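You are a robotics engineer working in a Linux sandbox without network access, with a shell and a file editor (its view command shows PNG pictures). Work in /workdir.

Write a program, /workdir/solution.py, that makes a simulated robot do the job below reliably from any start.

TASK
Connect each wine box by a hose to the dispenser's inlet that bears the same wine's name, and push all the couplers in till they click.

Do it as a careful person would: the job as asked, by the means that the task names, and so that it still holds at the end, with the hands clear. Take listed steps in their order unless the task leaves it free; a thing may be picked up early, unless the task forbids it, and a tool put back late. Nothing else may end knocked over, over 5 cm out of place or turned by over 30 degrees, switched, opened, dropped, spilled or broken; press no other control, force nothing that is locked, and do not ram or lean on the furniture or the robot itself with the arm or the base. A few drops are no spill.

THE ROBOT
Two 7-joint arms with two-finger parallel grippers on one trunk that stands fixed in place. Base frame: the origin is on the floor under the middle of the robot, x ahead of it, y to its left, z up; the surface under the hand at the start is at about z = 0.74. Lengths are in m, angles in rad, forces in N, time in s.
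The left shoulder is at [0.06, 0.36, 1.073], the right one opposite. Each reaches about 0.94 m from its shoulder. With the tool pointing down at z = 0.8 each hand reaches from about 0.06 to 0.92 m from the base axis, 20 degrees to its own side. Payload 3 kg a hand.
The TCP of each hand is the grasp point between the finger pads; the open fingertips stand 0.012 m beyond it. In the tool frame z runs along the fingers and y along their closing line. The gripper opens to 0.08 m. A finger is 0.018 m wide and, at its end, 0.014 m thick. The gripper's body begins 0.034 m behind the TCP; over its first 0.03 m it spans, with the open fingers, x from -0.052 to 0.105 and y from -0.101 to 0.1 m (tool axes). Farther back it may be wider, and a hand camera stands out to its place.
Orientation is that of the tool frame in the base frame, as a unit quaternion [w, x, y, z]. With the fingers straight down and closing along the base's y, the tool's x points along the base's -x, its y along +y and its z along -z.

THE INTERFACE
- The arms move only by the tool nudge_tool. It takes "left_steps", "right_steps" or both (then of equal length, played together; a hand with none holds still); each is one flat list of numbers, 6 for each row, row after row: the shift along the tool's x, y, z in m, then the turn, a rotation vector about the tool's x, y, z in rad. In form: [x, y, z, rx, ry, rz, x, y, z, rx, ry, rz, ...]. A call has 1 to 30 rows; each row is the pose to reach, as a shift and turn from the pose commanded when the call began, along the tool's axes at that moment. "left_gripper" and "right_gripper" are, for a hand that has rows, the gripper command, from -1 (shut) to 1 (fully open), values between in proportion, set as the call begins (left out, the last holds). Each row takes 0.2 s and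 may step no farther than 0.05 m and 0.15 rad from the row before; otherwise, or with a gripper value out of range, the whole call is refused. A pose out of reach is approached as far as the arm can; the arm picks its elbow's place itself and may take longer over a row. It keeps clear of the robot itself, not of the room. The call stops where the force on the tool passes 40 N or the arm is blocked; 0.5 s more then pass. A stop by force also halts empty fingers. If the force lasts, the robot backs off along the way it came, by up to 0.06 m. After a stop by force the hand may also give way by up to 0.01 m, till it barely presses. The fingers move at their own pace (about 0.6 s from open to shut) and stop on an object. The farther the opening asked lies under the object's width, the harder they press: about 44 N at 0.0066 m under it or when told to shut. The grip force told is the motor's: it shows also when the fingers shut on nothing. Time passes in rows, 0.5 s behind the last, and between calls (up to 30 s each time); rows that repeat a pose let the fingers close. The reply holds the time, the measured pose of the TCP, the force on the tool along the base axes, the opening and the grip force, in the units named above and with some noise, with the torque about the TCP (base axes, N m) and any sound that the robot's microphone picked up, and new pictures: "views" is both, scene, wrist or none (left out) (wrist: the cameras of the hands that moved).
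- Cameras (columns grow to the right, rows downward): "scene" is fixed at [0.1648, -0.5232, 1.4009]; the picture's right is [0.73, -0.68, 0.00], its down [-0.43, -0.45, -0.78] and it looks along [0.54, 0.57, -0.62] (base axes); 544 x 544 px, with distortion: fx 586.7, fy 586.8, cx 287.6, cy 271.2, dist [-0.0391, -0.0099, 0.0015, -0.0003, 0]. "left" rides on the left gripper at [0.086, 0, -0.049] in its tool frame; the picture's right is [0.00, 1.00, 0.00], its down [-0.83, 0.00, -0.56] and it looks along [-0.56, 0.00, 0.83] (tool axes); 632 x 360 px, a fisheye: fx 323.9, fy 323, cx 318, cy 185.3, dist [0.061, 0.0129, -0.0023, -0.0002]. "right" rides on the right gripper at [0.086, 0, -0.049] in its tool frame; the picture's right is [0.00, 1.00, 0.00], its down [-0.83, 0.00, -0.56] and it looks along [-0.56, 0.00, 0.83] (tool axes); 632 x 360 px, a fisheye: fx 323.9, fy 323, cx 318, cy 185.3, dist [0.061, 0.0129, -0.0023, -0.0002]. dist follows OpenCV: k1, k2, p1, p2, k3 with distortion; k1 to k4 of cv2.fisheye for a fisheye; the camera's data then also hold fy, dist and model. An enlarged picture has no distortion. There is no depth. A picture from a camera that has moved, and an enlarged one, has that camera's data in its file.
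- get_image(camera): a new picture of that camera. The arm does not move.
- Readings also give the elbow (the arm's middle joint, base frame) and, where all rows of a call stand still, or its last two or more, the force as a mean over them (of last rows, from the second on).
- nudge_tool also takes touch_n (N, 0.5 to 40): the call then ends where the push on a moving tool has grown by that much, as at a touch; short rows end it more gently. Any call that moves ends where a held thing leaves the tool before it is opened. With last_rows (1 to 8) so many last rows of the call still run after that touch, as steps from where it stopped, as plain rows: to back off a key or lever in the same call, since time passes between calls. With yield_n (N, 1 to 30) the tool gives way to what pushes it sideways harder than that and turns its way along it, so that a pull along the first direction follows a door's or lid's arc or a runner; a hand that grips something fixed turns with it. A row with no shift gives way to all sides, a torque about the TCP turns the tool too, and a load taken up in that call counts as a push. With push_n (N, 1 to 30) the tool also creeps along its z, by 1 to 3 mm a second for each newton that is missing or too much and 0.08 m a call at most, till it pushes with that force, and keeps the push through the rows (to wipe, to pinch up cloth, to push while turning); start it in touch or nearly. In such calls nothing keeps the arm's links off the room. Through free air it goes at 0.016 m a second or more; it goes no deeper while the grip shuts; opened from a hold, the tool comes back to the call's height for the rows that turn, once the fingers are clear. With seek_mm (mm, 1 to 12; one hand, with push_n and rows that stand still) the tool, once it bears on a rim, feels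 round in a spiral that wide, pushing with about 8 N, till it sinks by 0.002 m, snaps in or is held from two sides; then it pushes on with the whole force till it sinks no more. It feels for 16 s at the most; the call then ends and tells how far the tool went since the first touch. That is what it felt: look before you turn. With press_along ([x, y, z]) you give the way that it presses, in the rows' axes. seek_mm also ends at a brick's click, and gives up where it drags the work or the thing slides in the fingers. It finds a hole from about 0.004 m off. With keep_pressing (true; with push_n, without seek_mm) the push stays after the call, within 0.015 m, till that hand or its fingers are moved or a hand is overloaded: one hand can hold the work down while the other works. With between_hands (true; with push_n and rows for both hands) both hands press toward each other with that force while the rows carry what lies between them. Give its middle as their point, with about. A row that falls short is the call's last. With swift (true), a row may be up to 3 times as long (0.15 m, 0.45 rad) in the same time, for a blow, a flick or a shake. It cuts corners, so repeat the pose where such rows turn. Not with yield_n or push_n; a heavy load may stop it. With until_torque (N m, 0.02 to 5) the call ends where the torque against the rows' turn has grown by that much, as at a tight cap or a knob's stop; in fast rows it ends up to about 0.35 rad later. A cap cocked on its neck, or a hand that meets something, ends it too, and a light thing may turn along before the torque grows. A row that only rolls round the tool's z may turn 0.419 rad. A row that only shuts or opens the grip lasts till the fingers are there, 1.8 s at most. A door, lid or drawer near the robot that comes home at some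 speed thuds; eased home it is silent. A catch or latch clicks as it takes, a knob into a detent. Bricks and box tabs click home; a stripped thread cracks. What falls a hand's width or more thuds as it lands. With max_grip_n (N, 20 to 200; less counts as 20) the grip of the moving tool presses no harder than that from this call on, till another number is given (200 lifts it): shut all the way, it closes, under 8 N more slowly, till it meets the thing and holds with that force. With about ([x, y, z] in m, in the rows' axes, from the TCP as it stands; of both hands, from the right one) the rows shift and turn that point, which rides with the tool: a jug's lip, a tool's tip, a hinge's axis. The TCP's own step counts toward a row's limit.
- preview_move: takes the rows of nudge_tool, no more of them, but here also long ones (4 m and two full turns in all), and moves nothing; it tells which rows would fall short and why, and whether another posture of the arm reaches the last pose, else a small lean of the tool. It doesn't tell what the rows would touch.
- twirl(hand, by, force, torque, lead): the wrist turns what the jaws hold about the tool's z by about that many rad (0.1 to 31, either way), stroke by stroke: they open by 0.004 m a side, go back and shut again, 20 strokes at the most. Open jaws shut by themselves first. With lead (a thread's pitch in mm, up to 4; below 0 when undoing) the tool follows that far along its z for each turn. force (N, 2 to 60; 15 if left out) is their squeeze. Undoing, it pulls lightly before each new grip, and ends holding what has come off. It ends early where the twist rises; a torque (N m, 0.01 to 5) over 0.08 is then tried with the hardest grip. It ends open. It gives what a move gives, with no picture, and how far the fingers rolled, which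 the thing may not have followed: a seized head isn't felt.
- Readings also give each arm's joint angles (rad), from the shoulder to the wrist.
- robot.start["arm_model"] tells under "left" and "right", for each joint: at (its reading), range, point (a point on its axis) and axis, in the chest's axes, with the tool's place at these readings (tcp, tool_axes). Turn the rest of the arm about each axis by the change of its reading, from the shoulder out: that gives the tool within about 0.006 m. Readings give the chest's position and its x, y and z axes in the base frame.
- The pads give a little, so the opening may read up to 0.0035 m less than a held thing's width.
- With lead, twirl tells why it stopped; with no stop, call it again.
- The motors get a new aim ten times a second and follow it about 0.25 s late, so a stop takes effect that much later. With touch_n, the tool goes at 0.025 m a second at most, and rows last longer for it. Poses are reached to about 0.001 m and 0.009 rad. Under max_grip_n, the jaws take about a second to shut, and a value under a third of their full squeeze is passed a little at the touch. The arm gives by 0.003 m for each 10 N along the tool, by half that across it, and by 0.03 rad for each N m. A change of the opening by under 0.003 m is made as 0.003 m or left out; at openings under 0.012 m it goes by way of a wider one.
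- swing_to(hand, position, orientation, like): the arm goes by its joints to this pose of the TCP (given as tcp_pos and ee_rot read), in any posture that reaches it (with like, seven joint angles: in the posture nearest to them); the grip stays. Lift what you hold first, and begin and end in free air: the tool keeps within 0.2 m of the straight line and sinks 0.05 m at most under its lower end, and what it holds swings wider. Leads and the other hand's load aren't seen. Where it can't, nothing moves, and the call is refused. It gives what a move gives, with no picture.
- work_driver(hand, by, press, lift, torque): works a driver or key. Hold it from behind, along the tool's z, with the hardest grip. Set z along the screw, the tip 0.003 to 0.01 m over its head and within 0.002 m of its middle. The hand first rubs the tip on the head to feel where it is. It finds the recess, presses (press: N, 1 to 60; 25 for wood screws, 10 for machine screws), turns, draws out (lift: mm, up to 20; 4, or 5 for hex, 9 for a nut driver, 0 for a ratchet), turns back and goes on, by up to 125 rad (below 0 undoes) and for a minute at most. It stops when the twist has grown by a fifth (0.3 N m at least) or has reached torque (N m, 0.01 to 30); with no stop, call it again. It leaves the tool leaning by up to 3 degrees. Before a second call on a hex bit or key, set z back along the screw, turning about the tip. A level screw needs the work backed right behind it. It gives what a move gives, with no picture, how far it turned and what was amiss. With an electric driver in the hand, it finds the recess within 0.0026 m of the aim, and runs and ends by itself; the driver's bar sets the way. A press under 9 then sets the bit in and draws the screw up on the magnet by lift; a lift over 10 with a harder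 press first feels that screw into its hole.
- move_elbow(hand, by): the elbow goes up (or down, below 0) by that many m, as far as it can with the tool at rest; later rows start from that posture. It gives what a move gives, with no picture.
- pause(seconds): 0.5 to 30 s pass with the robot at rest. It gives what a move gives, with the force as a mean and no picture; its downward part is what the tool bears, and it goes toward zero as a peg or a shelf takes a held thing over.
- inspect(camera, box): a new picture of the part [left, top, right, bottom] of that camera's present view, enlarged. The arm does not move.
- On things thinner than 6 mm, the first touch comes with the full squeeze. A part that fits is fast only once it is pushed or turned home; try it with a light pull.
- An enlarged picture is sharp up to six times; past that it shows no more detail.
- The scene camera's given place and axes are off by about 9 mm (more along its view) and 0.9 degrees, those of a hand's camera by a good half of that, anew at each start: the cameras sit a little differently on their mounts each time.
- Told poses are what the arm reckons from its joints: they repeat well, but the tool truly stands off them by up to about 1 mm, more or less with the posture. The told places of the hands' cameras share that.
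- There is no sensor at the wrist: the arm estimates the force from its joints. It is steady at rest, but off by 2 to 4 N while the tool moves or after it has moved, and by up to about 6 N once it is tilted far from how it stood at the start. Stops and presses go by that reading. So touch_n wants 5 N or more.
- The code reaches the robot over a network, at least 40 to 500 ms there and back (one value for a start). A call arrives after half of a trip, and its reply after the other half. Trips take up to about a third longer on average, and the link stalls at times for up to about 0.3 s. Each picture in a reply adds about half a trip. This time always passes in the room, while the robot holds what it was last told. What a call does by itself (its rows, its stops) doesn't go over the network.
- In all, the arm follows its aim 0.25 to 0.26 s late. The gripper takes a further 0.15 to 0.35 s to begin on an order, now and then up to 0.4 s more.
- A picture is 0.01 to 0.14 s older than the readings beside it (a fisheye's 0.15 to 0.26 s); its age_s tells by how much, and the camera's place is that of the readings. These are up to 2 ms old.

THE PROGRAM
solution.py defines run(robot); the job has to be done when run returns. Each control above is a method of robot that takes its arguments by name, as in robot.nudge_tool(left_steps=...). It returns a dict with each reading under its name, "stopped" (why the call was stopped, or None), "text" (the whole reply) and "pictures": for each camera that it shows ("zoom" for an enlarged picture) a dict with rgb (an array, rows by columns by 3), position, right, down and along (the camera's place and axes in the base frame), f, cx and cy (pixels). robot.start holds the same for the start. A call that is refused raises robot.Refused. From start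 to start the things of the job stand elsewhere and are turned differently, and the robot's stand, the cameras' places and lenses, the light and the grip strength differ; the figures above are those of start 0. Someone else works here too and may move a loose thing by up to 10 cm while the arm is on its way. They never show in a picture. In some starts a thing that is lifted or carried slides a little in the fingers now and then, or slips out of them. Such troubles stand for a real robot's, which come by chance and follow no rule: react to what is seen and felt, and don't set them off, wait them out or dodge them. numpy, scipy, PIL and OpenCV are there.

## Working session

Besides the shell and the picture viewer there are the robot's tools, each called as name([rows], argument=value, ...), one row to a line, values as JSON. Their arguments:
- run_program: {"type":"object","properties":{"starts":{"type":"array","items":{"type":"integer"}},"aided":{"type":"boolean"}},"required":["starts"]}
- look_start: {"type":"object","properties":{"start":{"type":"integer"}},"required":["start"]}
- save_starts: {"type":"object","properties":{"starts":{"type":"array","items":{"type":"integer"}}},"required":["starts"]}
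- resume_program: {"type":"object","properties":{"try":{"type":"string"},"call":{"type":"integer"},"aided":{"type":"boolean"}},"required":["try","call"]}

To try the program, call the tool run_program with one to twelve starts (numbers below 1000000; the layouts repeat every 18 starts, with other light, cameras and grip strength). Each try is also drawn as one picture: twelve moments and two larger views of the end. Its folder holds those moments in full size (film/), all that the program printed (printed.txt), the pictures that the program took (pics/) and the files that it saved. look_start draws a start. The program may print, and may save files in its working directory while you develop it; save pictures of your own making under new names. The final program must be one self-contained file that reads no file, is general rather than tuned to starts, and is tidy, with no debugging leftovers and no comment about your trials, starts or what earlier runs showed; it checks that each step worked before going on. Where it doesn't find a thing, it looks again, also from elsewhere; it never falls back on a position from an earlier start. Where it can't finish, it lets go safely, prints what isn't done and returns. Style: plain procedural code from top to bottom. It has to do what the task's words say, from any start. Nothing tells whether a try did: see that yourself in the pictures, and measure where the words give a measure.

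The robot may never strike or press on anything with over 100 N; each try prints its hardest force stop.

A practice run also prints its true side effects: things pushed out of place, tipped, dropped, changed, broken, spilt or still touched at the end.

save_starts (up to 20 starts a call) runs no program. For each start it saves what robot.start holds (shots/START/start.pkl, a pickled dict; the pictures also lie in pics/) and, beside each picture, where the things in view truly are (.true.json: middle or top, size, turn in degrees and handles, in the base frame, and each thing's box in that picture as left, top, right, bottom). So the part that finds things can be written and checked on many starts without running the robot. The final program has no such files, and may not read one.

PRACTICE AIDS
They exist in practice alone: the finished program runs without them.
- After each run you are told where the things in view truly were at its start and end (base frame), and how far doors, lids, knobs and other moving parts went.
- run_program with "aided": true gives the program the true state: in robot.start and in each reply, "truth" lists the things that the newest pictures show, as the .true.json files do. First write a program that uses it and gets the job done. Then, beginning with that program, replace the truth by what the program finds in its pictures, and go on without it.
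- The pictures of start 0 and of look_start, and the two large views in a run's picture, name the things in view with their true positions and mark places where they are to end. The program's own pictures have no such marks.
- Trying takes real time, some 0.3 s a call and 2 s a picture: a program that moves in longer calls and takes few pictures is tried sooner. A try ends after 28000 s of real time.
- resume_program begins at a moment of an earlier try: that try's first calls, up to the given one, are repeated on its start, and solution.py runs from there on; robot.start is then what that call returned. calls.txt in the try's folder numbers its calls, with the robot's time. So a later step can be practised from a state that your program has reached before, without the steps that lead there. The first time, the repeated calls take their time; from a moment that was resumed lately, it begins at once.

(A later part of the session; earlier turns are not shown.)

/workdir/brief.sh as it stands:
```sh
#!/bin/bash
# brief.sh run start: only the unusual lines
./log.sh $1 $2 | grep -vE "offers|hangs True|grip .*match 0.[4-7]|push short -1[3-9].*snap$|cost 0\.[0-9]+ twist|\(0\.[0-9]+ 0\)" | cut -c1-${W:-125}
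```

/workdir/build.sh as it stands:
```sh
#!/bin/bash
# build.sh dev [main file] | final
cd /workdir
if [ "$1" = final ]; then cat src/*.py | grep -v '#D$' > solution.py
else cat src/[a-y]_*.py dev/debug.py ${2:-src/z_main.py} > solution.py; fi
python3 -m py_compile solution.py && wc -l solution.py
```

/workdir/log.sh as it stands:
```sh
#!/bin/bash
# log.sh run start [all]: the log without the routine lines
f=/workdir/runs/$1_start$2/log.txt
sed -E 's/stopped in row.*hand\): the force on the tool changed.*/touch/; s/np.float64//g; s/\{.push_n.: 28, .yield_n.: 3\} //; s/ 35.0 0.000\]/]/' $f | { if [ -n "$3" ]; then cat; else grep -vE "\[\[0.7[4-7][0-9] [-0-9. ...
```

```bash
cd /workdir && grep -h " plug " runs/045_start500007/log.txt runs/032_start121/log.txt | cut -c1-80; cat runs/0{36,37,38,39,45}*/log.txt | grep " plug " | awk '{print $NF}' | sort -n | uniq -c | head -12
```

```text
  227 plug right [0.790 0.154 0.790] roll 12 room 0.021
  263 plug left [0.783 0.265 0.790] roll 0 room 0.015
  440 plug left [0.790 0.083 0.790] roll 0 room 0.016
  486 plug right [0.790 -0.177 0.790] roll 0 room 0.017
  670 plug left [0.790 -0.057 0.790] roll 0 room 0.019
  710 plug right [0.785 -0.322 0.790] roll 0 room 0.017
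  879 plug right [0.789 0.013 0.790] roll 3 room 0.005
  913 plug left [0.784 0.416 0.790] roll -15 room 0.011
  136 plug right [0.792 0.155 0.790] roll 12 room 0.027
  171 plug left [0.792 0.282 0.790] roll 0 room 0.019
  279 plug left [0.792 0.085 0.790] roll 0 room 0.015
  303 plug left [0.791 0.085 0.793] roll 0 room 0.018
  321 plug right [0.792 -0.181 0.790] roll 0 room 0.016
  479 plug left [0.792 -0.055 0.790] roll 0 room 0.015
  514 plug right [0.785 -0.330 0.790] roll 15 room 0.010
  755 plug right [0.792 0.015 0.790] roll 0 room 0.015
  787 plug left [0.793 0.401 0.790] roll 0 room 0.016
      1 0.002
      5 0.005
      3 0.006
      5 0.007
      3 0.008
      9 0.009
      7 0.010
      5 0.011
     15 0.012
      8 0.013
     14 0.014
      7 0.015
```

```bash
cd /workdir && ./build.sh dev
```

```text
1323 solution.py
```

run_program(starts=[731001,820011,820019,820020,820021,820025], aided=false)

```text
start 731001: the program ran to its end; ended at 862 s after 318 calls; force stops 0; side effects: none; picture: runs/047_start731001/film.png
truly, at the start (base frame, m): wine hose middle [0.586, -0.004, 0.745]; hose coupler middle [0.602, 0.291, 0.749], turned -8.0 degrees; hose coupler middle [0.596, -0.299, 0.749], turned 2.0 degrees; wine hose middle [0.582, 0.071, 0.746]; hose coupler middle [0.575, 0.365, 0.749], turned -3.0 degrees; hose coupler middle [0.648, -0.216, 0.749], turned 20.0 degrees; wine hose middle [0.668, 0.04, 0.744]; hose coupler middle [0.675, 0.337, 0.749], turned -1.0 degrees; hose coupler middle [0.666, -0.257, 0.749], turned 2.0 degrees; wine hose middle [0.701, 0.111, 0.744]; hose coupler middle [0.694, 0.408, 0.749], turned 1.0 degrees; hose coupler middle [0.708, -0.185, 0.749], turned 1.0 degrees; red wine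 box middle [0.868, 0.271, 0.807], turned -86.0 degrees; tawny wine box middle [0.817, -0.323, 0.807], turned -98.0 degrees
truly, at the end (base frame, m): wine hose middle [0.631, -0.171, 0.764]; hose coupler middle [0.776, -0.055, 0.79], turned -88.0 degrees; hose coupler middle [0.772, -0.317, 0.79], turned 83.0 degrees; wine hose middle [0.635, -0.039, 0.762]; hose coupler middle [0.776, 0.085, 0.79], turned -86.0 degrees; hose coupler middle [0.777, -0.175, 0.79], turned 94.0 degrees; wine hose middle [0.653, 0.198, 0.772]; hose coupler middle [0.772, 0.413, 0.79], turned -69.0 degrees; hose coupler middle [0.776, 0.015, 0.79], turned 90.0 degrees; wine hose middle [0.624, 0.201, 0.762]; hose coupler middle [0.774, 0.264, 0.79], turned -85.0 degrees; hose coupler middle [0.776, 0.155, 0.79], turned 99.0 degrees; red wine box middle [0.873, 0.271, 0.807], turned -86.0 degrees; rose wine box middle [0.876, -0.175, 0.807], turned -90.0 degrees; tawny wine box middle [0.87, -0.331, 0.807], turned -98.0 degrees; white wine box middle [0.864, 0.449, 0.807], turned -69.0 degrees
Done: every box is connected to its inlet, and each coupler has clicked.

start 820011: the program ran to its end; ended at 848 s after 318 calls; force stops 0; side effects: none; picture: runs/047_start820011/film.png
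truly, at the start (base frame, m): wine hose middle [0.586, -0.003, 0.745]; hose coupler middle [0.602, 0.291, 0.749], turned -8.0 degrees; hose coupler middle [0.596, -0.299, 0.749], turned 2.0 degrees; wine hose middle [0.582, 0.071, 0.746]; hose coupler middle [0.575, 0.366, 0.749], turned -3.0 degrees; hose coupler middle [0.648, -0.215, 0.749], turned 20.0 degrees; wine hose middle [0.668, 0.04, 0.744]; hose coupler middle [0.675, 0.337, 0.749], turned -1.0 degrees; hose coupler middle [0.666, -0.256, 0.749], turned 2.0 degrees; wine hose middle [0.701, 0.112, 0.744]; hose coupler middle [0.694, 0.408, 0.749], turned 1.0 degrees; hose coupler middle [0.708, -0.185, 0.749], turned 1.0 degrees; red wine box middle [0.868, 0.271, 0.807], turned -86.0 degrees; white wine box middle [0.844, 0.432, 0.807], turned -60.0 degrees; tawny wine box middle [0.817, -0.323, 0.807], turned -98.0 degrees; rose wine box middle [0.87, -0.175, 0.807], turned -90.0 degrees
truly, at the end (base frame, m): wine hose middle [0.632, -0.171, 0.764]; hose coupler middle [0.776, -0.055, 0.79], turned -89.0 degrees; hose coupler middle [0.773, -0.319, 0.79], turned 84.0 degrees; wine hose middle [0.635, -0.044, 0.762]; hose coupler middle [0.776, 0.085, 0.79], turned -87.0 degrees; hose coupler middle [0.777, -0.174, 0.79], turned 91.0 degrees; wine hose middle [0.653, 0.196, 0.771]; hose coupler middle [0.772, 0.411, 0.79], turned -68.0 degrees; hose coupler middle [0.776, 0.015, 0.79], turned 91.0 degrees; wine hose middle [0.626, 0.192, 0.762]; hose coupler middle [0.775, 0.267, 0.79], turned -85.0 degrees; hose coupler middle [0.776, 0.155, 0.79], turned 102.0 degrees; red wine box middle [0.873, 0.272, 0.807], turned -87.0 degrees; rose wine box middle [0.876, -0.174, 0.807], turned -90.0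 degrees; tawny wine box middle [0.871, -0.331, 0.807], turned -97.0 degrees; white wine box middle [0.863, 0.448, 0.807], turned -68.0 degrees
Done: every box is connected to its inlet, and each coupler has clicked.

start 820019: the program ran to its end; ended at 915 s after 313 calls; force stops 1, the hardest at 50 N; side effects: none; picture: runs/047_start820019/film.png
truly, at the start (base frame, m): wine hose middle [0.665, -0.082, 0.747]; hose coupler middle [0.741, 0.196, 0.749], turned -39.0 degrees; hose coupler middle [0.657, -0.377, 0.749], turned 1.0 degrees; wine hose middle [0.645, 0.124, 0.744]; hose coupler middle [0.649, 0.42, 0.749], turned -1.0 degrees; hose coupler middle [0.626, -0.171, 0.749], turned -9.0 degrees; wine hose middle [0.7, -0.005, 0.744]; hose coupler middle [0.662, 0.289, 0.749], turned 12.0 degrees; hose coupler middle [0.73, -0.301, 0.749], turned 5.0 degrees; wine hose middle [0.676, 0.079, 0.749]; hose coupler middle [0.689, 0.367, 0.749], turned -165.0 degrees; hose coupler middle [0.565, -0.189, 0.749], turned -31.0 degrees; rose wine box middle [0.868, -0.182, 0.807], turned -95.0 degrees; tawny wine box middle [0.875, -0.31, 0.807], turned -90.0 degrees; red wine box middle [0.865, 0.271, 0.807], turned -93.0 degrees; white wine box middle [0.848, 0.453, 0.807], turned -61.0 degrees
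truly, at the end (base frame, m): wine hose middle [0.653, 0.2, 0.774]; hose coupler middle [0.775, 0.414, 0.79], turned -62.0 degrees; hose coupler middle [0.776, 0.015, 0.79], turned 90.0 degrees; wine hose middle [0.634, -0.179, 0.764]; hose coupler middle [0.776, -0.055, 0.79], turned -88.0 degrees; hose coupler middle [0.777, -0.31, 0.79], turned 91.0 degrees; wine hose middle [0.633, -0.039, 0.761]; hose coupler middle [0.776, 0.085, 0.789], turned -82.0 degrees; hose coupler middle [0.774, -0.173, 0.79], turned 87.0 degrees; wine hose middle [0.625, 0.224, 0.766]; hose coupler middle [0.776, 0.273, 0.79], turned 88.0 degrees; hose coupler middle [0.776, 0.155, 0.79], turned 89.0 degrees; rose wine box middle [0.872, -0.181, 0.807], turned -95.0 degrees; red wine box middle [0.874, 0.269, 0.807], turned -92.0 degrees; tawny wine box middle [0.876, -0.31, 0.807], turned -90.0 degrees; white wine box middle [0.863, 0.459, 0.807], turned -63.0 degrees
Done: every box is connected to its inlet, and each coupler has clicked.

start 820020: the program ran to its end; ended at 826 s after 300 calls; force stops 0; side effects: none; picture: runs/047_start820020/film.png
truly, at the start (base frame, m): wine hose middle [0.598, -0.015, 0.744]; hose coupler middle [0.584, 0.281, 0.749], turned 3.0 degrees; hose coupler middle [0.613, -0.311, 0.749], turned 3.0 degrees; wine hose middle [0.624, 0.144, 0.744]; hose coupler middle [0.605, 0.44, 0.749], turned 4.0 degrees; hose coupler middle [0.644, -0.152, 0.749], turned 4.0 degrees; wine hose middle [0.654, 0.066, 0.744]; hose coupler middle [0.644, 0.362, 0.749], turned 2.0 degrees; hose coupler middle [0.665, -0.23, 0.749], turned 2.0 degrees; wine hose middle [0.717, 0.107, 0.744]; hose coupler middle [0.699, 0.403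, 0.749], turned 3.0 degrees; hose coupler middle [0.735, -0.189, 0.749], turned 3.0 degrees; tawny wine box middle [0.848, -0.336, 0.807], turned -125.0 degrees; rose wine box middle [0.872, -0.173, 0.807], turned -85.0 degrees
truly, at the end (base frame, m): wine hose middle [0.633, -0.043, 0.762]; hose coupler middle [0.776, 0.085, 0.79], turned -87.0 degrees; hose coupler middle [0.774, -0.178, 0.79], turned 95.0 degrees; wine hose middle [0.658, 0.216, 0.773]; hose coupler middle [0.777, 0.41, 0.79], turned -90.0 degrees; hose coupler middle [0.776, 0.015, 0.79], turned 90.0 degrees; wine hose middle [0.633, -0.17, 0.764]; hose coupler middle [0.776, -0.055, 0.79], turned -89.0 degrees; hose coupler middle [0.773, -0.325, 0.79], turned -115.0 degrees; wine hose middle [0.626, 0.217, 0.762]; hose coupler middle [0.777, 0.284, 0.79], turned -89.0 degrees; hose coupler middle [0.776, 0.155, 0.79], turned 110.0 degrees; rose wine box middle [0.873, -0.172, 0.807], turned -86.0 degrees; red wine box middle [0.875, 0.285, 0.807], turned -90.0 degrees; tawny wine box middle [0.863, -0.364, 0.807], turned -113.0 degrees; white wine box middle [0.876, 0.411, 0.807], turned -90.0 degrees
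Done: every box is connected to its inlet, and each coupler has clicked.

start 820021: the program ran to its end; ended at 812 s after 298 calls; force stops 0; side effects: none; picture: runs/047_start820021/film.png
truly, at the start (base frame, m): wine hose middle [0.6, -0.106, 0.744]; hose coupler middle [0.582, 0.188, 0.749], turned -1.0 degrees; hose coupler middle [0.633, -0.4, 0.749], turned 3.0 degrees; wine hose middle [0.615, 0.04, 0.745]; hose coupler middle [0.629, 0.335, 0.749], turned -1.0 degrees; hose coupler middle [0.567, -0.251, 0.749], turned -27.0 degrees; wine hose middle [0.672, 0.03, 0.744]; hose coupler middle [0.672, 0.326, 0.749], turned 0.0 degrees; hose coupler middle [0.672, -0.267, 0.749], turned 0.0 degrees; wine hose middle [0.703, 0.103, 0.744]; hose coupler middle [0.7, 0.399, 0.749], turned 0.0 degrees; hose coupler middle [0.705, -0.194, 0.749], turned 0.0 degrees; rose wine box middle [0.858, -0.181, 0.807], turned -89.0 degrees; tawny wine box middle [0.839, -0.344, 0.807], turned -108.0 degrees; white wine box middle [0.851, 0.398, 0.807], turned -90.0 degrees; red wine box middle [0.875, 0.28, 0.807], turned -90.0 degrees
truly, at the end (base frame, m): wine hose middle [0.654, 0.209, 0.771]; hose coupler middle [0.778, 0.398, 0.79], turned -90.0 degrees; hose coupler middle [0.776, 0.015, 0.79], turned 91.0 degrees; wine hose middle [0.635, -0.045, 0.763]; hose coupler middle [0.776, 0.085, 0.79], turned -88.0 degrees; hose coupler middle [0.777, -0.18, 0.79], turned 93.0 degrees; wine hose middle [0.631, -0.18, 0.762]; hose coupler middle [0.776, -0.055, 0.79], turned -88.0 degrees; hose coupler middle [0.771, -0.323, 0.79], turned 132.0 degrees; wine hose middle [0.627, 0.205, 0.762]; hose coupler middle [0.777, 0.28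, 0.79], turned -89.0 degrees; hose coupler middle [0.776, 0.154, 0.79], turned 108.0 degrees; rose wine box middle [0.876, -0.18, 0.807], turned -90.0 degrees; red wine box middle [0.876, 0.28, 0.807], turned -90.0 degrees; tawny wine box middle [0.866, -0.347, 0.807], turned -104.0 degrees; white wine box middle [0.876, 0.398, 0.807], turned -90.0 degrees
Done: every box is connected to its inlet, and each coupler has clicked.

start 820025: the program ran to its end; ended at 1252 s after 410 calls; force stops 0; side effects: none; picture: runs/047_start820025/film.png
truly, at the start (base frame, m): wine hose middle [0.599, -0.064, 0.744]; hose coupler middle [0.595, 0.233, 0.749], turned 1.0 degrees; hose coupler middle [0.603, -0.36, 0.749], turned 1.0 degrees; wine hose middle [0.652, 0.067, 0.744]; hose coupler middle [0.676, 0.362, 0.749], turned -5.0 degrees; hose coupler middle [0.628, -0.229, 0.749], turned -5.0 degrees; wine hose middle [0.688, -0.11, 0.744]; hose coupler middle [0.677, 0.187, 0.749], turned 2.0 degrees; hose coupler middle [0.7, -0.406, 0.749], turned 2.0 degrees; wine hose middle [0.72, 0.045, 0.744]; hose coupler middle [0.726, 0.341, 0.749], turned -1.0 degrees; hose coupler middle [0.713, -0.251, 0.749], turned -1.0 degrees; red wine box middle [0.853, 0.228, 0.807], turned -90.0 degrees; white wine box middle [0.851, 0.374, 0.807], turned -73.0 degrees; rose wine box middle [0.838, -0.226, 0.807], turned -102.0 degrees
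truly, at the end (base frame, m): wine hose middle [0.631, -0.223, 0.765]; hose coupler middle [0.776, -0.105, 0.79], turned -87.0 degrees; hose coupler middle [0.772, -0.372, 0.79], turned 82.0 degrees; wine hose middle [0.65, 0.148, 0.771]; hose coupler middle [0.771, 0.352, 0.79], turned -75.0 degrees; hose coupler middle [0.776, -0.035, 0.79], turned 91.0 degrees; wine hose middle [0.63, -0.078, 0.762]; hose coupler middle [0.776, 0.035, 0.79], turned -87.0 degrees; hose coupler middle [0.772, -0.213, 0.79], turned 82.0 degrees; wine hose middle [0.626, 0.161, 0.762]; hose coupler middle [0.777, 0.228, 0.79], turned -89.0 degrees; hose coupler middle [0.776, 0.105, 0.79], turned 95.0 degrees; rose wine box middle [0.869, -0.23, 0.807], turned -100.0 degrees; red wine box middle [0.876, 0.228, 0.807], turned -90.0 degrees; white wine box middle [0.866, 0.377, 0.807], turned -75.0 degrees; tawny wine box middle [0.869, -0.388, 0.807], turned -99.0 degrees
Done: every box is connected to its inlet, and each coupler has clicked.
```

```bash
cd /workdir && rm -rf dev/src_047 && cp -r src dev/src_047 && for s in 731001 820011 820019 820020 820021 820025; do echo "== $s"; W=120 ./log.sh 047 $s all | grep -E "ease.*lean 48"; ./brief.sh 047 $s | grep -vE "=== pair|drawn to|grasp .*pull 0$" | head -24; done
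```

```text
== 731001
   24 ease right [0.732 -0.313 0.790] -8.0 depth 0.054 aim -8.0 lean 48.0
   47 ease left [0.771 0.389 0.790] 29.0 depth 0.019 aim 29.0 lean 48.0
   68 ease left [0.786 0.398 0.790] 29.0 depth 0.001 aim 21.3 lean 48.0
  641 slid -2.2 [-2.7 -1.0 0.000] roll 0
  655 push short -12.8 [-7.7 34.5 -0.013] [-27.7 -3.0 1.9] heard: snap
  777 shut gently 0.018 17.8 [-2.7 -0.500 1.6]
== 820011
   48 ease left [0.769 0.391 0.790] 29.0 depth 0.021 aim 29.0 lean 48.0
== 820019
   26 ease left [0.773 0.411 0.790] 29.0 depth 0.016 aim 29.0 lean 48.0
  218    ! right [[0.774 0.152 0.798 0.169 20.5 20.3]] stopped in row 10 (right hand): the force on the tool passed its limit
  300 shut gently 0.032 17.2 [-0.200 -1.6 0.600]
  301 shut 0.032 31.8 [0.000 -1.8 0.500]
  303 grip gap 0.032
  303 lay down right [0.615 -0.299 -40.0]
== 820020
  294 grip right tip [32.5 -0.254 -8.4] way [-0.152 -0.310] match 0.389 free 18.2 gap 16.5
== 820021
   27 ease right [0.758 -0.318 0.790] -17.0 depth 0.024 aim -17.0 lean 48.0
  515    ! right [[0.666 -0.401 0.825 -91.9 34.8 -0.163]] touch
  515 hangs False [-0.763 0.949 1.0 1.8 -1.4 1.4 -0.658] spot 0.695 -0.000
== 820025
   30 ease right [0.749 -0.367 0.790] -9.5 depth 0.036 aim -9.5 lean 48.0
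   69 ease left [0.767 0.228 0.790] 0.000 depth 0.023 aim 0.000 lean 48.0
  403 lay down left [0.615 0.530 75.0]
```

```bash
cd /workdir && W=150 ./log.sh 047 820019 all | awk '$1>=150 && $1<=225' | cut -c1-140; echo; W=150 ./log.sh 047 820025 all | awk '$1>=300 && $1<=600' | grep -vE "shut|landed|elbow|swing" | cut -c1-150
```

```text
  154 drawn to [0.617 -0.455] moved [] length [] False [0.100 -0.900 0.800]
  156 drawn to [0.620 -0.480] moved [[0.624 0.094 80.0]] length [0.573] (0.910 0) [-0.700 -0.500 0.900]
  161 look down left [0.624 0.094 80.0] found [0.624 0.093 81.0]
  161 grasp left [0.620 0.089 0.756 81.0] gap 0.027 cost 0.910 twist 0.000 pull 0
  171 landed [-0.338 0.259 0.700]
  172 shut gently 0.017 18.7 [-0.200 -0.900 2.9]
  174 shut 0.016 33.0 [-0.200 -0.800 3.1]
  175 grip left tip [32.6 -0.169 -7.7] way [1.1 0.075] match 0.647 free 18.3 gap 16.4
  175 plug right [0.790 0.155 0.790] roll 12 room 0.018
  208 grip right tip [31.3 -0.366 -1.7] way [-0.198 12.8] match 0.679 free 17.3 gap 16.4
  208 socket [0.790 0.154 0.791] 0.093 by [0.134 -0.762 0.778] 0.093 sharp 0.595
  216    ! right [[0.763 0.151 0.798 -0.060 21.9 20.9]] touch
  216 slid -3.9 [-0.800 -0.700 -2.0] roll 21
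  218    ! right [[0.774 0.152 0.798 0.169 20.5 20.3]] stopped in row 10 (right hand): the force on the tool passed its limit [heard: snap] 
  218 push short -14.3 [0.169 20.5 20.3] [-3.0 3.7 -0.700] heard: snap

  300 drawn to [0.620 0.583] moved [[0.663 0.022 -79.0]] length [0.562] (8.6 0.044) [-0.100 -0.800 -1.2]
  305 drawn to [0.620 0.608] moved [[0.669 0.045 -72.0]] length [0.565] (7.5 0.076) [0.000 -0.800 -1.1]
  308 drawn to [0.620 0.633] moved [[0.667 0.069 -80.0] [0.678 0.376 88.0]] length [0.565 0.263] (19.6 0.069) [-1.1 -1.0 -1.1]
  310 drawn to [0.620 0.658] moved [[0.666 0.097 -78.0]] length [0.562] (19.4 0.054) [1.2 0.300 -2.1]
  359 hangs True [-1.7 -0.630 1.9 1.3 -0.398 0.316 -2.1] spot 0.645 -0.040
  383 drawn to [0.632 0.506] moved [] length [] False [-0.700 0.600 0.000]
  386 drawn to [0.620 0.531] moved [[0.655 -0.030 -72.0]] length [0.562] (5.3 0) [1.7 0.000 -0.400]
  389 drawn to [0.620 0.556] moved [[0.655 -0.006 -75.0]] length [0.562] (6.3 0) [1.4 0.100 -1.3]
  392 drawn to [0.620 0.581] moved [[0.658 0.021 -75.0]] length [0.561] (6.3 0) [0.800 -0.200 -1.9]
  395 drawn to [0.620 0.606] moved [[0.662 0.045 -73.0] [0.623 0.237 83.0]] length [0.563 0.369] (9.6 0.060) [-1.0 -1.0 -1.3]
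  400 drawn to [0.620 0.631] moved [[0.665 0.067 -74.0] [0.635 0.232 79.0]] length [0.565 0.399] (8.2 0.066) [1.3 -0.800 -0.700]
  403 drawn to [0.620 0.656] moved [[0.663 0.095 -72.0] [0.643 0.231 77.0]] length [0.562 0.425] (18.7 0.049) [-0.900 -0.900 -0.900]
  403 lay down left [0.615 0.530 75.0]
  425 === pair [0.228 0.105]
  425 offers [(-23.3 l [62 55]) (-16.2 l [64 23]) (-15.5 r [67 8]) (2.4 r [70 -41]) (3.3 l [67 18]) (5.2 r [60 -36]) (6.7 l [68 37]) (10.1 r [63 -22])
  432 look down left [0.623 0.554 51.0] found [0.623 0.550 50.0]
  432 grasp left [0.620 0.546 0.756 50.0] gap 0.027 cost 0.270 twist 0.000 pull 0
  449 grip left tip [32.0 -0.165 -7.9] way [0.145 -0.146] match 0.614 free 17.7 gap 16.3
  497 hangs True [-0.159 0.639 1.3 1.2 -2.0 1.0 -1.8] spot 0.645 -0.070
  522 drawn to [0.633 0.476] moved [] length [] False [0.400 -0.700 -0.200]
  524 drawn to [0.620 0.501] moved [[0.649 -0.070 -72.0]] length [0.571] (5.4 0) [0.600 0.700 -2.5]
  528 drawn to [0.620 0.526] moved [[0.647 -0.050 -79.0]] length [0.576] (6.3 0) [0.800 0.100 0.300]
  530 drawn to [0.620 0.551] moved [[0.649 -0.025 -81.0]] length [0.576] (6.2 0) [0.700 -0.700 -1.8]
  536 drawn to [0.620 0.576] moved [[0.653 -0.000 -80.0]] length [0.577] (6.3 0) [0.400 -1.9 -1.5]
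  540 look down right [0.653 -0.000 -80.0] found [0.651 0.001 -81.0]
  540 grasp right [0.651 0.006 0.761 -91.0] gap 0.034 cost 6.0 twist -10.0 pull 0
  557 grip right tip [33.9 0.078 -12.3] way [1.4 -0.776] match 0.541 free 19.7 gap 16.0
  557 plug right [0.790 0.105 0.790] roll 0 room 0.025
  570 grip right tip [33.9 -0.893 -12.0] way [0.614 -0.695] match 0.600 free 19.7 gap 16.0
  570 socket [0.790 0.104 0.792] 0.098 by [0.392 -1.3 2.1] 0.098 sharp 0.579
  580    ! right [[0.761 0.105 0.803 -0.725 36.0 -0.006]] touch
  580 slid -5.6 [2.3 3.0 -1.0] roll 0
  583    ! right [[0.773 0.105 0.803 -1.1 32.6 0.212]]  [heard: snap] []
  583 push short -16.6 [-1.1 32.6 0.212] [-24.2 0.400 0.500] heard: snap
  592 plug left [0.790 0.228 0.790] roll 0 room 0.017
```

```bash
cd /workdir && ./build.sh final && md5sum solution.py && grep -cE "say\(|keep\(|trace\(|#D|open\(" solution.py; awk 'length>120' solution.py | wc -l; cp solution.py dev/solution_048.py; diff dev/solution_046.py solution.py | head -50
```

```text
1275 solution.py
b7340a9ae2abf23a2f788b9e1c3f2cb5  solution.py
0
0
794a795,802
> def pushing_room(world, box, touch):
>     """How far a hand that touches a box in this stance can ease it back, till the rail or a neighbour is in the way."""
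>     depths = np.arange(-0.02, max(way_to_rail(world, box), 0) + 0.001, 0.001)
>     path = touch + np.outer(depths, np.r_[heading(box["yaw"]), 0, 0, 0])
>     others = standing_blocks([s for s in world["sockets"] if s is not box])
>     return max(depths[np.cumprod(clearance(hand_hull(path), others) > 0.005) > 0], default=-1)
> 
> 
799,803c807,809
<     touch = box["place"] + 0.012 * UP - (0.013 + 0.034 * abs(np.tan(np.radians(box["yaw"] - yaw)))) * along
<     depths = np.arange(-0.02, max(way_to_rail(world, box), 0) + 0.001, 0.001)
<     path = np.column_stack([touch + np.outer(depths, along), np.outer(np.ones_like(depths), [yaw, LEAN, 0])])
<     others = standing_blocks([s for s in world["sockets"] if s is not box])
<     depth = max(depths[np.cumprod(clearance(hand_hull(path), others) > 0.005) > 0], default=-1)
---
>     place = box["place"] + 0.012 * UP - (0.013 + 0.034 * abs(np.tan(np.radians(box["yaw"] - yaw)))) * along
>     touch = max((np.r_[place, yaw, lean, 0] for lean in (LEAN, 48)), key=lambda t: pushing_room(world, box, t))
>     depth, forward = pushing_room(world, box, touch), np.r_[along, 0, 0, 0]
808,809c814,815
<     hover(world, {hand: at_level(path[0], HIGH)}, **{hand + "_gripper": 0.0})
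<     arrived = move(world, {hand: path[0]}, step=0.02, touch_n=12)
---
>     hover(world, {hand: at_level(touch - 0.02 * forward, HIGH)}, **{hand + "_gripper": 0.0})
>     arrived = move(world, {hand: touch - 0.02 * forward}, step=0.02, touch_n=12)
811,812c817,818
<         move(world, {hand: np.r_[touch + (depth + 0.002) * along, yaw, LEAN, 0]}, step=0.003, touch_n=22)
<         box["place"] = box["place"] + np.clip((tool(world, hand)[0] - touch) @ along, 0, max(depth, 0)) * along
---
>         move(world, {hand: touch + (depth + 0.002) * forward}, step=0.003, touch_n=22)
>         box["place"] = box["place"] + np.clip((tool(world, hand)[0] - place) @ along, 0, max(depth, 0)) * along
```

run_program(starts=[264101,264102,264103,264104,264105,264106,264107,264108,264109], aided=false)

```text
start 264101: the program ran to its end; ended at 796 s after 292 calls; force stops 1, the hardest at 49 N; side effects: none; picture: runs/048_start264101/film.png
truly, at the start (base frame, m): wine hose middle [0.577, -0.09, 0.744]; hose coupler middle [0.585, 0.207, 0.749], turned -1.0 degrees; hose coupler middle [0.569, -0.386, 0.749], turned -1.0 degrees; wine hose middle [0.613, 0.0, 0.744]; hose coupler middle [0.598, 0.296, 0.749], turned 3.0 degrees; hose coupler middle [0.628, -0.296, 0.749], turned 3.0 degrees; wine hose middle [0.713, -0.107, 0.744]; hose coupler middle [0.664, 0.182, 0.749], turned 14.0 degrees; hose coupler middle [0.679, -0.394, 0.749], turned -23.0 degrees; wine hose middle [0.691, -0.087, 0.745]; hose coupler middle [0.728, 0.208, 0.749], turned -6.0 degrees; hose coupler middle [0.639, -0.379, 0.749], turned -12.0 degrees; red wine box middle [0.85, 0.17, 0.807], turned -92.0 degrees; white wine box middle [0.855, 0.319, 0.807], turned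 -78.0 degrees; rose wine box middle [0.849, -0.271, 0.807], turned -86.0 degrees
truly, at the end (base frame, m): wine hose middle [0.633, -0.273, 0.765]; hose coupler middle [0.776, -0.155, 0.79], turned -89.0 degrees; hose coupler middle [0.777, -0.41, 0.79], turned 90.0 degrees; wine hose middle [0.651, 0.1, 0.772]; hose coupler middle [0.771, 0.302, 0.79], turned -79.0 degrees; hose coupler middle [0.776, -0.085, 0.79], turned 90.0 degrees; wine hose middle [0.628, 0.104, 0.762]; hose coupler middle [0.777, 0.167, 0.79], turned -89.0 degrees; hose coupler middle [0.776, 0.055, 0.79], turned 94.0 degrees; wine hose middle [0.633, -0.14, 0.766]; hose coupler middle [0.776, -0.015, 0.79], turned 92.0 degrees; hose coupler middle [0.775, -0.272, 0.79], turned -84.0 degrees; rose wine box middle [0.874, -0.268, 0.807], turned -88.0 degrees; red wine box middle [0.876, 0.167, 0.807], turned -90.0 degrees; white wine box middle [0.868, 0.32, 0.807], turned -80.0 degrees; tawny wine box middle [0.876, -0.41, 0.807], turned -90.0 degrees
Done: every box is connected to its inlet, and each coupler has clicked.

start 264102: the program ran to its end; ended at 816 s after 304 calls; force stops 0; side effects: none; picture: runs/048_start264102/film.png
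truly, at the start (base frame, m): wine hose middle [0.594, 0.006, 0.744]; hose coupler middle [0.596, 0.302, 0.749], turned 0.0 degrees; hose coupler middle [0.591, -0.291, 0.749], turned 0.0 degrees; wine hose middle [0.648, 0.108, 0.744]; hose coupler middle [0.664, 0.404, 0.749], turned -3.0 degrees; hose coupler middle [0.634, -0.188, 0.749], turned -3.0 degrees; wine hose middle [0.662, 0.033, 0.744]; hose coupler middle [0.673, 0.329, 0.749], turned -2.0 degrees; hose coupler middle [0.652, -0.264, 0.749], turned -2.0 degrees; wine hose middle [0.721, 0.11, 0.744]; hose coupler middle [0.708, 0.406, 0.749], turned 2.0 degrees; hose coupler middle [0.734, -0.186, 0.749], turned 2.0 degrees; tawny wine box middle [0.826, -0.315, 0.807], turned -92.0 degrees; rose wine box middle [0.85, -0.175, 0.807], turned -87.0 degrees; white wine box middle [0.843, 0.409, 0.807], turned -84.0 degrees; red wine box middle [0.863, 0.28, 0.807], turned -90.0 degrees
truly, at the end (base frame, m): wine hose middle [0.633, -0.039, 0.762]; hose coupler middle [0.776, 0.085, 0.79], turned -87.0 degrees; hose coupler middle [0.776, -0.174, 0.79], turned 93.0 degrees; wine hose middle [0.653, 0.206, 0.771]; hose coupler middle [0.774, 0.403, 0.79], turned -85.0 degrees; hose coupler middle [0.776, 0.015, 0.79], turned 91.0 degrees; wine hose middle [0.634, -0.19, 0.764]; hose coupler middle [0.776, -0.055, 0.79], turned -88.0 degrees; hose coupler middle [0.777, -0.314, 0.79], turned 90.0 degrees; wine hose middle [0.626, 0.21, 0.762]; hose coupler middle [0.777, 0.281, 0.79], turned -89.0 degrees; hose coupler middle [0.776, 0.154, 0.79], turned 140.0 degrees; rose wine box middle [0.875, -0.172, 0.807], turned -89.0 degrees; red wine box middle [0.876, 0.281, 0.807], turned -90.0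 degrees; tawny wine box middle [0.875, -0.316, 0.807], turned -91.0 degrees; white wine box middle [0.872, 0.412, 0.807], turned -85.0 degrees
Done: every box is connected to its inlet, and each coupler has clicked.

start 264103: the program ran to its end; ended at 907 s after 307 calls; force stops 0; side effects: none; picture: runs/048_start264103/film.png
truly, at the start (base frame, m): wine hose middle [0.566, 0.055, 0.744]; hose coupler middle [0.575, 0.352, 0.749], turned -2.0 degrees; hose coupler middle [0.557, -0.241, 0.749], turned -2.0 degrees; wine hose middle [0.661, -0.022, 0.744]; hose coupler middle [0.612, 0.27, 0.749], turned 9.0 degrees; hose coupler middle [0.713, -0.314, 0.749], turned 5.0 degrees; wine hose middle [0.677, -0.066, 0.746]; hose coupler middle [0.689, 0.229, 0.749], turned 5.0 degrees; hose coupler middle [0.652, -0.361, 0.749], turned -2.0 degrees; wine hose middle [0.713, 0.159, 0.744]; hose coupler middle [0.708, 0.456, 0.749], turned 1.0 degrees; hose coupler middle [0.717, -0.137, 0.749], turned 1.0 degrees; tawny wine box middle [0.847, -0.298, 0.807], turned -89.0 degrees; rose wine box middle [0.875, -0.18, 0.807], turned -90.0 degrees
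truly, at the end (base frame, m): wine hose middle [0.626, 0.227, 0.763]; hose coupler middle [0.777, 0.281, 0.79], turned -88.0 degrees; hose coupler middle [0.776, 0.155, 0.79], turned -94.0 degrees; wine hose middle [0.633, -0.173, 0.764]; hose coupler middle [0.776, -0.055, 0.79], turned -88.0 degrees; hose coupler middle [0.777, -0.296, 0.79], turned 92.0 degrees; wine hose middle [0.659, 0.216, 0.777]; hose coupler middle [0.778, 0.419, 0.79], turned -90.0 degrees; hose coupler middle [0.776, 0.015, 0.79], turned -90.0 degrees; wine hose middle [0.635, -0.053, 0.762]; hose coupler middle [0.776, 0.085, 0.79], turned -87.0 degrees; hose coupler middle [0.777, -0.18, 0.79], turned 94.0 degrees; rose wine box middle [0.876, -0.18, 0.807], turned -90.0 degrees; red wine box middle [0.876, 0.281, 0.807], turned -90.0 degrees; tawny wine box middle [0.876, -0.296, 0.807], turned -90.0 degrees; white wine box middle [0.876, 0.419, 0.807], turned -90.0 degrees
Done: every box is connected to its inlet, and each coupler has clicked.

start 264104: the program ran to its end; ended at 819 s after 302 calls; force stops 0; side effects: none; picture: runs/048_start264104/film.png
truly, at the start (base frame, m): wine hose middle [0.613, -0.056, 0.744]; hose coupler middle [0.579, 0.239, 0.749], turned 7.0 degrees; hose coupler middle [0.65, -0.35, 0.749], turned 8.0 degrees; wine hose middle [0.645, 0.142, 0.744]; hose coupler middle [0.641, 0.438, 0.749], turned 0.0 degrees; hose coupler middle [0.674, -0.153, 0.749], turned 12.0 degrees; wine hose middle [0.72, -0.015, 0.745]; hose coupler middle [0.678, 0.276, 0.749], turned 18.0 degrees; hose coupler middle [0.726, -0.31, 0.749], turned 1.0 degrees; wine hose middle [0.74, 0.099, 0.745]; hose coupler middle [0.742,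 0.396, 0.749], turned 1.0 degrees; hose coupler middle [0.75, -0.196, 0.749], turned 4.0 degrees; red wine box middle [0.853, 0.265, 0.807], turned -90.0 degrees; white wine box middle [0.875, 0.41, 0.807], turned -90.0 degrees; tawny wine box middle [0.847, -0.311, 0.807], turned -90.0 degrees; rose wine box middle [0.875, -0.18, 0.807], turned -90.0 degrees
truly, at the end (base frame, m): wine hose middle [0.633, -0.174, 0.764]; hose coupler middle [0.776, -0.055, 0.79], turned -86.0 degrees; hose coupler middle [0.777, -0.31, 0.79], turned 91.0 degrees; wine hose middle [0.658, 0.214, 0.772]; hose coupler middle [0.778, 0.41, 0.79], turned -92.0 degrees; hose coupler middle [0.776, 0.015, 0.79], turned 90.0 degrees; wine hose middle [0.628, 0.211, 0.762]; hose coupler middle [0.777, 0.265, 0.79], turned -89.0 degrees; hose coupler middle [0.776, 0.155, 0.79], turned 98.0 degrees; wine hose middle [0.635, -0.055, 0.763]; hose coupler middle [0.776, 0.085, 0.79], turned -89.0 degrees; hose coupler middle [0.777, -0.18, 0.79], turned 92.0 degrees; rose wine box middle [0.876, -0.18, 0.807], turned -90.0 degrees; red wine box middle [0.876, 0.264, 0.807], turned -90.0 degrees; tawny wine box middle [0.876, -0.31, 0.807], turned -90.0 degrees; white wine box middle [0.876, 0.41, 0.807], turned -90.0 degrees
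Done: every box is connected to its inlet, and each coupler has clicked.

start 264105: the program ran to its end; ended at 877 s after 318 calls; force stops 0; side effects: none; picture: runs/048_start264105/film.png
truly, at the start (base frame, m): wine hose middle [0.558, -0.078, 0.744]; hose coupler middle [0.559, 0.218, 0.749], turned 0.0 degrees; hose coupler middle [0.558, -0.375, 0.749], turned 0.0 degrees; wine hose middle [0.619, -0.087, 0.744]; hose coupler middle [0.606, 0.209, 0.749], turned 3.0 degrees; hose coupler middle [0.632, -0.383, 0.749], turned 3.0 degrees; wine hose middle [0.664, -0.001, 0.744]; hose coupler middle [0.667, 0.296, 0.749], turned -1.0 degrees; hose coupler middle [0.66, -0.297, 0.749], turned -1.0 degrees; wine hose middle [0.73, 0.041, 0.744]; hose coupler middle [0.757, 0.336, 0.749], turned -5.0 degrees; hose coupler middle [0.703, -0.255, 0.749], turned -5.0 degrees; red wine box middle [0.849, 0.224, 0.807], turned -84.0 degrees; white wine box middle [0.875, 0.363, 0.807], turned -88.0 degrees; rose wine box middle [0.834, -0.232, 0.807], turned -95.0 degrees; tawny wine box middle [0.84, -0.382, 0.807], turned -101.0 degrees
truly, at the end (base frame, m): wine hose middle [0.631, -0.09, 0.763]; hose coupler middle [0.776, 0.035, 0.789], turned -84.0 degrees; hose coupler middle [0.774, -0.227, 0.79], turned 87.0 degrees; wine hose middle [0.632, -0.221, 0.764]; hose coupler middle [0.776, -0.105, 0.79], turned -89.0 degrees; hose coupler middle [0.771, -0.37, 0.79], turned -101.0 degrees; wine hose middle [0.657, 0.159, 0.773]; hose coupler middle [0.776, 0.359, 0.79], turned -88.0 degrees; hose coupler middle [0.776, -0.035, 0.79], turned 90.0 degrees; wine hose middle [0.625, 0.137, 0.762]; hose coupler middle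 [0.773, 0.216, 0.79], turned -84.0 degrees; hose coupler middle [0.776, 0.104, 0.79], turned -92.0 degrees; red wine box middle [0.871, 0.227, 0.807], turned -83.0 degrees; rose wine box middle [0.872, -0.235, 0.807], turned -95.0 degrees; white wine box middle [0.875, 0.363, 0.807], turned -88.0 degrees; tawny wine box middle [0.868, -0.387, 0.807], turned -100.0 degrees
Done: every box is connected to its inlet, and each coupler has clicked.

start 264106: the program ran to its end; ended at 1016 s after 341 calls; force stops 0; side effects: none; picture: runs/048_start264106/film.png
truly, at the start (base frame, m): wine hose middle [0.634, -0.074, 0.744]; hose coupler middle [0.586, 0.219, 0.749], turned 9.0 degrees; hose coupler middle [0.682, -0.367, 0.749], turned 9.0 degrees; wine hose middle [0.589, 0.055, 0.744]; hose coupler middle [0.577, 0.351, 0.749], turned 2.0 degrees; hose coupler middle [0.602, -0.241, 0.749], turned 2.0 degrees; wine hose middle [0.66, 0.112, 0.744]; hose coupler middle [0.671, 0.408, 0.749], turned -2.0 degrees; hose coupler middle [0.648, -0.185, 0.749], turned -9.0 degrees; wine hose middle [0.711, 0.035, 0.744]; hose coupler middle [0.693, 0.331, 0.749], turned 3.0 degrees; hose coupler middle [0.728, -0.261, 0.749], turned 3.0 degrees; rose wine box middle [0.843, -0.178, 0.807], turned -88.0 degrees; white wine box middle [0.848, 0.42, 0.807], turned -86.0 degrees; red wine box middle [0.863, 0.276, 0.807], turned -89.0 degrees; tawny wine box middle [0.869, -0.311, 0.807], turned -94.0 degrees
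truly, at the end (base frame, m): wine hose middle [0.657, 0.216, 0.773]; hose coupler middle [0.775, 0.418, 0.79], turned -87.0 degrees; hose coupler middle [0.776, 0.015, 0.79], turned 91.0 degrees; wine hose middle [0.635, -0.041, 0.762]; hose coupler middle [0.776, 0.085, 0.79], turned -88.0 degrees; hose coupler middle [0.777, -0.175, 0.79], turned 95.0 degrees; wine hose middle [0.632, -0.178, 0.764]; hose coupler middle [0.776, -0.055, 0.79], turned -88.0 degrees; hose coupler middle [0.775, -0.307, 0.79], turned 88.0 degrees; wine hose middle [0.626, 0.203, 0.762]; hose coupler middle [0.777, 0.277, 0.79], turned -90.0 degrees; hose coupler middle [0.776, 0.154, 0.79], turned 104.0 degrees; rose wine box middle [0.876, -0.175, 0.807], turned -90.0 degrees; red wine box middle [0.876, 0.277, 0.807], turned -90.0 degrees; tawny wine box middle [0.874, -0.312, 0.807], turned -93.0 degrees; white wine box middle [0.874, 0.423, 0.807], turned -87.0 degrees
Done: every box is connected to its inlet, and each coupler has clicked.

start 264107: the program ran to its end; ended at 987 s after 359 calls; force stops 0; side effects: none; picture: runs/048_start264107/film.png
truly, at the start (base frame, m): wine hose middle [0.665, -0.082, 0.747]; hose coupler middle [0.741, 0.197, 0.749], turned -39.0 degrees; hose coupler middle [0.657, -0.376, 0.749], turned 1.0 degrees; wine hose middle [0.645, 0.124, 0.744]; hose coupler middle [0.648, 0.42, 0.749], turned -1.0 degrees; hose coupler middle [0.626, -0.171, 0.749], turned -9.0 degrees; wine hose middle [0.7, -0.005, 0.744]; hose coupler middle [0.661, 0.289, 0.749], turned 12.0 degrees; hose coupler middle [0.73, -0.3, 0.749], turned 5.0 degrees; wine hose middle [0.676, 0.08, 0.749]; hose coupler middle [0.689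, 0.368, 0.749], turned -165.0 degrees; hose coupler middle [0.565, -0.189, 0.749], turned -31.0 degrees; rose wine box middle [0.869, -0.181, 0.807], turned -94.0 degrees
truly, at the end (base frame, m): wine hose middle [0.653, 0.2, 0.774]; hose coupler middle [0.775, 0.414, 0.79], turned -62.0 degrees; hose coupler middle [0.776, 0.015, 0.79], turned 91.0 degrees; wine hose middle [0.634, -0.178, 0.763]; hose coupler middle [0.776, -0.055, 0.79], turned -86.0 degrees; hose coupler middle [0.777, -0.31, 0.79], turned 94.0 degrees; wine hose middle [0.633, -0.039, 0.762]; hose coupler middle [0.776, 0.085, 0.79], turned -87.0 degrees; hose coupler middle [0.774, -0.173, 0.79], turned 89.0 degrees; wine hose middle [0.625, 0.225, 0.766]; hose coupler middle [0.776, 0.272, 0.79], turned 88.0 degrees; hose coupler middle [0.776, 0.155, 0.79], turned 89.0 degrees; rose wine box middle [0.872, -0.181, 0.807], turned -95.0 degrees; red wine box middle [0.875, 0.269, 0.807], turned -92.0 degrees; tawny wine box middle [0.876, -0.31, 0.807], turned -90.0 degrees; white wine box middle [0.862, 0.46, 0.807], turned -63.0 degrees
Done: every box is connected to its inlet, and each coupler has clicked.

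start 264108: the program ran to its end; ended at 833 s after 298 calls; force stops 0; side effects: none; picture: runs/048_start264108/film.png
truly, at the start (base frame, m): wine hose middle [0.598, -0.015, 0.744]; hose coupler middle [0.584, 0.281, 0.749], turned 3.0 degrees; hose coupler middle [0.613, -0.311, 0.749], turned 3.0 degrees; wine hose middle [0.624, 0.144, 0.744]; hose coupler middle [0.605, 0.44, 0.749], turned 4.0 degrees; hose coupler middle [0.644, -0.152, 0.749], turned 4.0 degrees; wine hose middle [0.654, 0.066, 0.744]; hose coupler middle [0.644, 0.362, 0.749], turned 2.0 degrees; hose coupler middle [0.665, -0.23, 0.749], turned 2.0 degrees; wine hose middle [0.717, 0.107, 0.744]; hose coupler middle [0.699, 0.403, 0.749], turned 3.0 degrees; hose coupler middle [0.735, -0.189, 0.749], turned 3.0 degrees; rose wine box middle [0.872, -0.173, 0.807], turned -85.0 degrees
truly, at the end (base frame, m): wine hose middle [0.633, -0.042, 0.762]; hose coupler middle [0.776, 0.085, 0.79], turned -88.0 degrees; hose coupler middle [0.775, -0.178, 0.79], turned 97.0 degrees; wine hose middle [0.657, 0.212, 0.772]; hose coupler middle [0.777, 0.408, 0.79], turned -89.0 degrees; hose coupler middle [0.776, 0.015, 0.79], turned 91.0 degrees; wine hose middle [0.633, -0.166, 0.764]; hose coupler middle [0.776, -0.055, 0.79], turned -88.0 degrees; hose coupler middle [0.773, -0.321, 0.79], turned -116.0 degrees; wine hose middle [0.626, 0.213, 0.762]; hose coupler middle [0.777, 0.285, 0.79], turned -89.0 degrees; hose coupler middle [0.776, 0.155, 0.79], turned 100.0 degrees; rose wine box middle [0.873, -0.172, 0.807], turned -86.0 degrees; red wine box middle [0.876, 0.285, 0.807], turned -90.0 degrees; tawny wine box middle [0.863, -0.361, 0.807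], turned -114.0 degrees; white wine box middle [0.875, 0.41, 0.807], turned -89.0 degrees
Done: every box is connected to its inlet, and each coupler has clicked.

start 264109: the program ran to its end; ended at 1043 s after 340 calls; force stops 0; side effects: none; picture: runs/048_start264109/film.png
truly, at the start (base frame, m): wine hose middle [0.6, -0.106, 0.744]; hose coupler middle [0.582, 0.188, 0.749], turned -1.0 degrees; hose coupler middle [0.633, -0.4, 0.749], turned 3.0 degrees; wine hose middle [0.615, 0.04, 0.745]; hose coupler middle [0.629, 0.335, 0.749], turned -1.0 degrees; hose coupler middle [0.567, -0.251, 0.749], turned -27.0 degrees; wine hose middle [0.672, 0.03, 0.744]; hose coupler middle [0.672, 0.326, 0.749], turned 0.0 degrees; hose coupler middle [0.672, -0.267, 0.749], turned 0.0 degrees; wine hose middle [0.703, 0.103, 0.744]; hose coupler middle [0.7, 0.399, 0.749], turned 0.0 degrees; hose coupler middle [0.705, -0.194, 0.749], turned 0.0 degrees; rose wine box middle [0.858, -0.181, 0.807], turned -89.0 degrees; tawny wine box middle [0.839, -0.344, 0.807], turned -108.0 degrees; red wine box middle [0.875, 0.28, 0.807], turned -90.0 degrees; white wine box middle [0.851, 0.398, 0.807], turned -90.0 degrees
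truly, at the end (base frame, m): wine hose middle [0.654, 0.209, 0.772]; hose coupler middle [0.778, 0.398, 0.79], turned -90.0 degrees; hose coupler middle [0.776, 0.015, 0.79], turned 91.0 degrees; wine hose middle [0.636, -0.043, 0.762]; hose coupler middle [0.776, 0.085, 0.79], turned -86.0 degrees; hose coupler middle [0.777, -0.18, 0.79], turned 92.0 degrees; wine hose middle [0.632, -0.179, 0.763]; hose coupler middle [0.776, -0.055, 0.79], turned -89.0 degrees; hose coupler middle [0.771, -0.326, 0.79], turned 88.0 degrees; wine hose middle [0.626, 0.216, 0.762]; hose coupler middle [0.778, 0.28, 0.79], turned -89.0 degrees; hose coupler middle [0.776, 0.155, 0.79], turned 96.0 degrees; rose wine box middle [0.876, -0.18, 0.807], turned -90.0 degrees; red wine box middle [0.876, 0.28, 0.807], turned -90.0 degrees; tawny wine box middle [0.867, -0.348, 0.807], turned -103.0 degrees; white wine box middle [0.876, 0.398, 0.807], turned -90.0 degrees
Done: every box is connected to its inlet, and each coupler has clicked.
```

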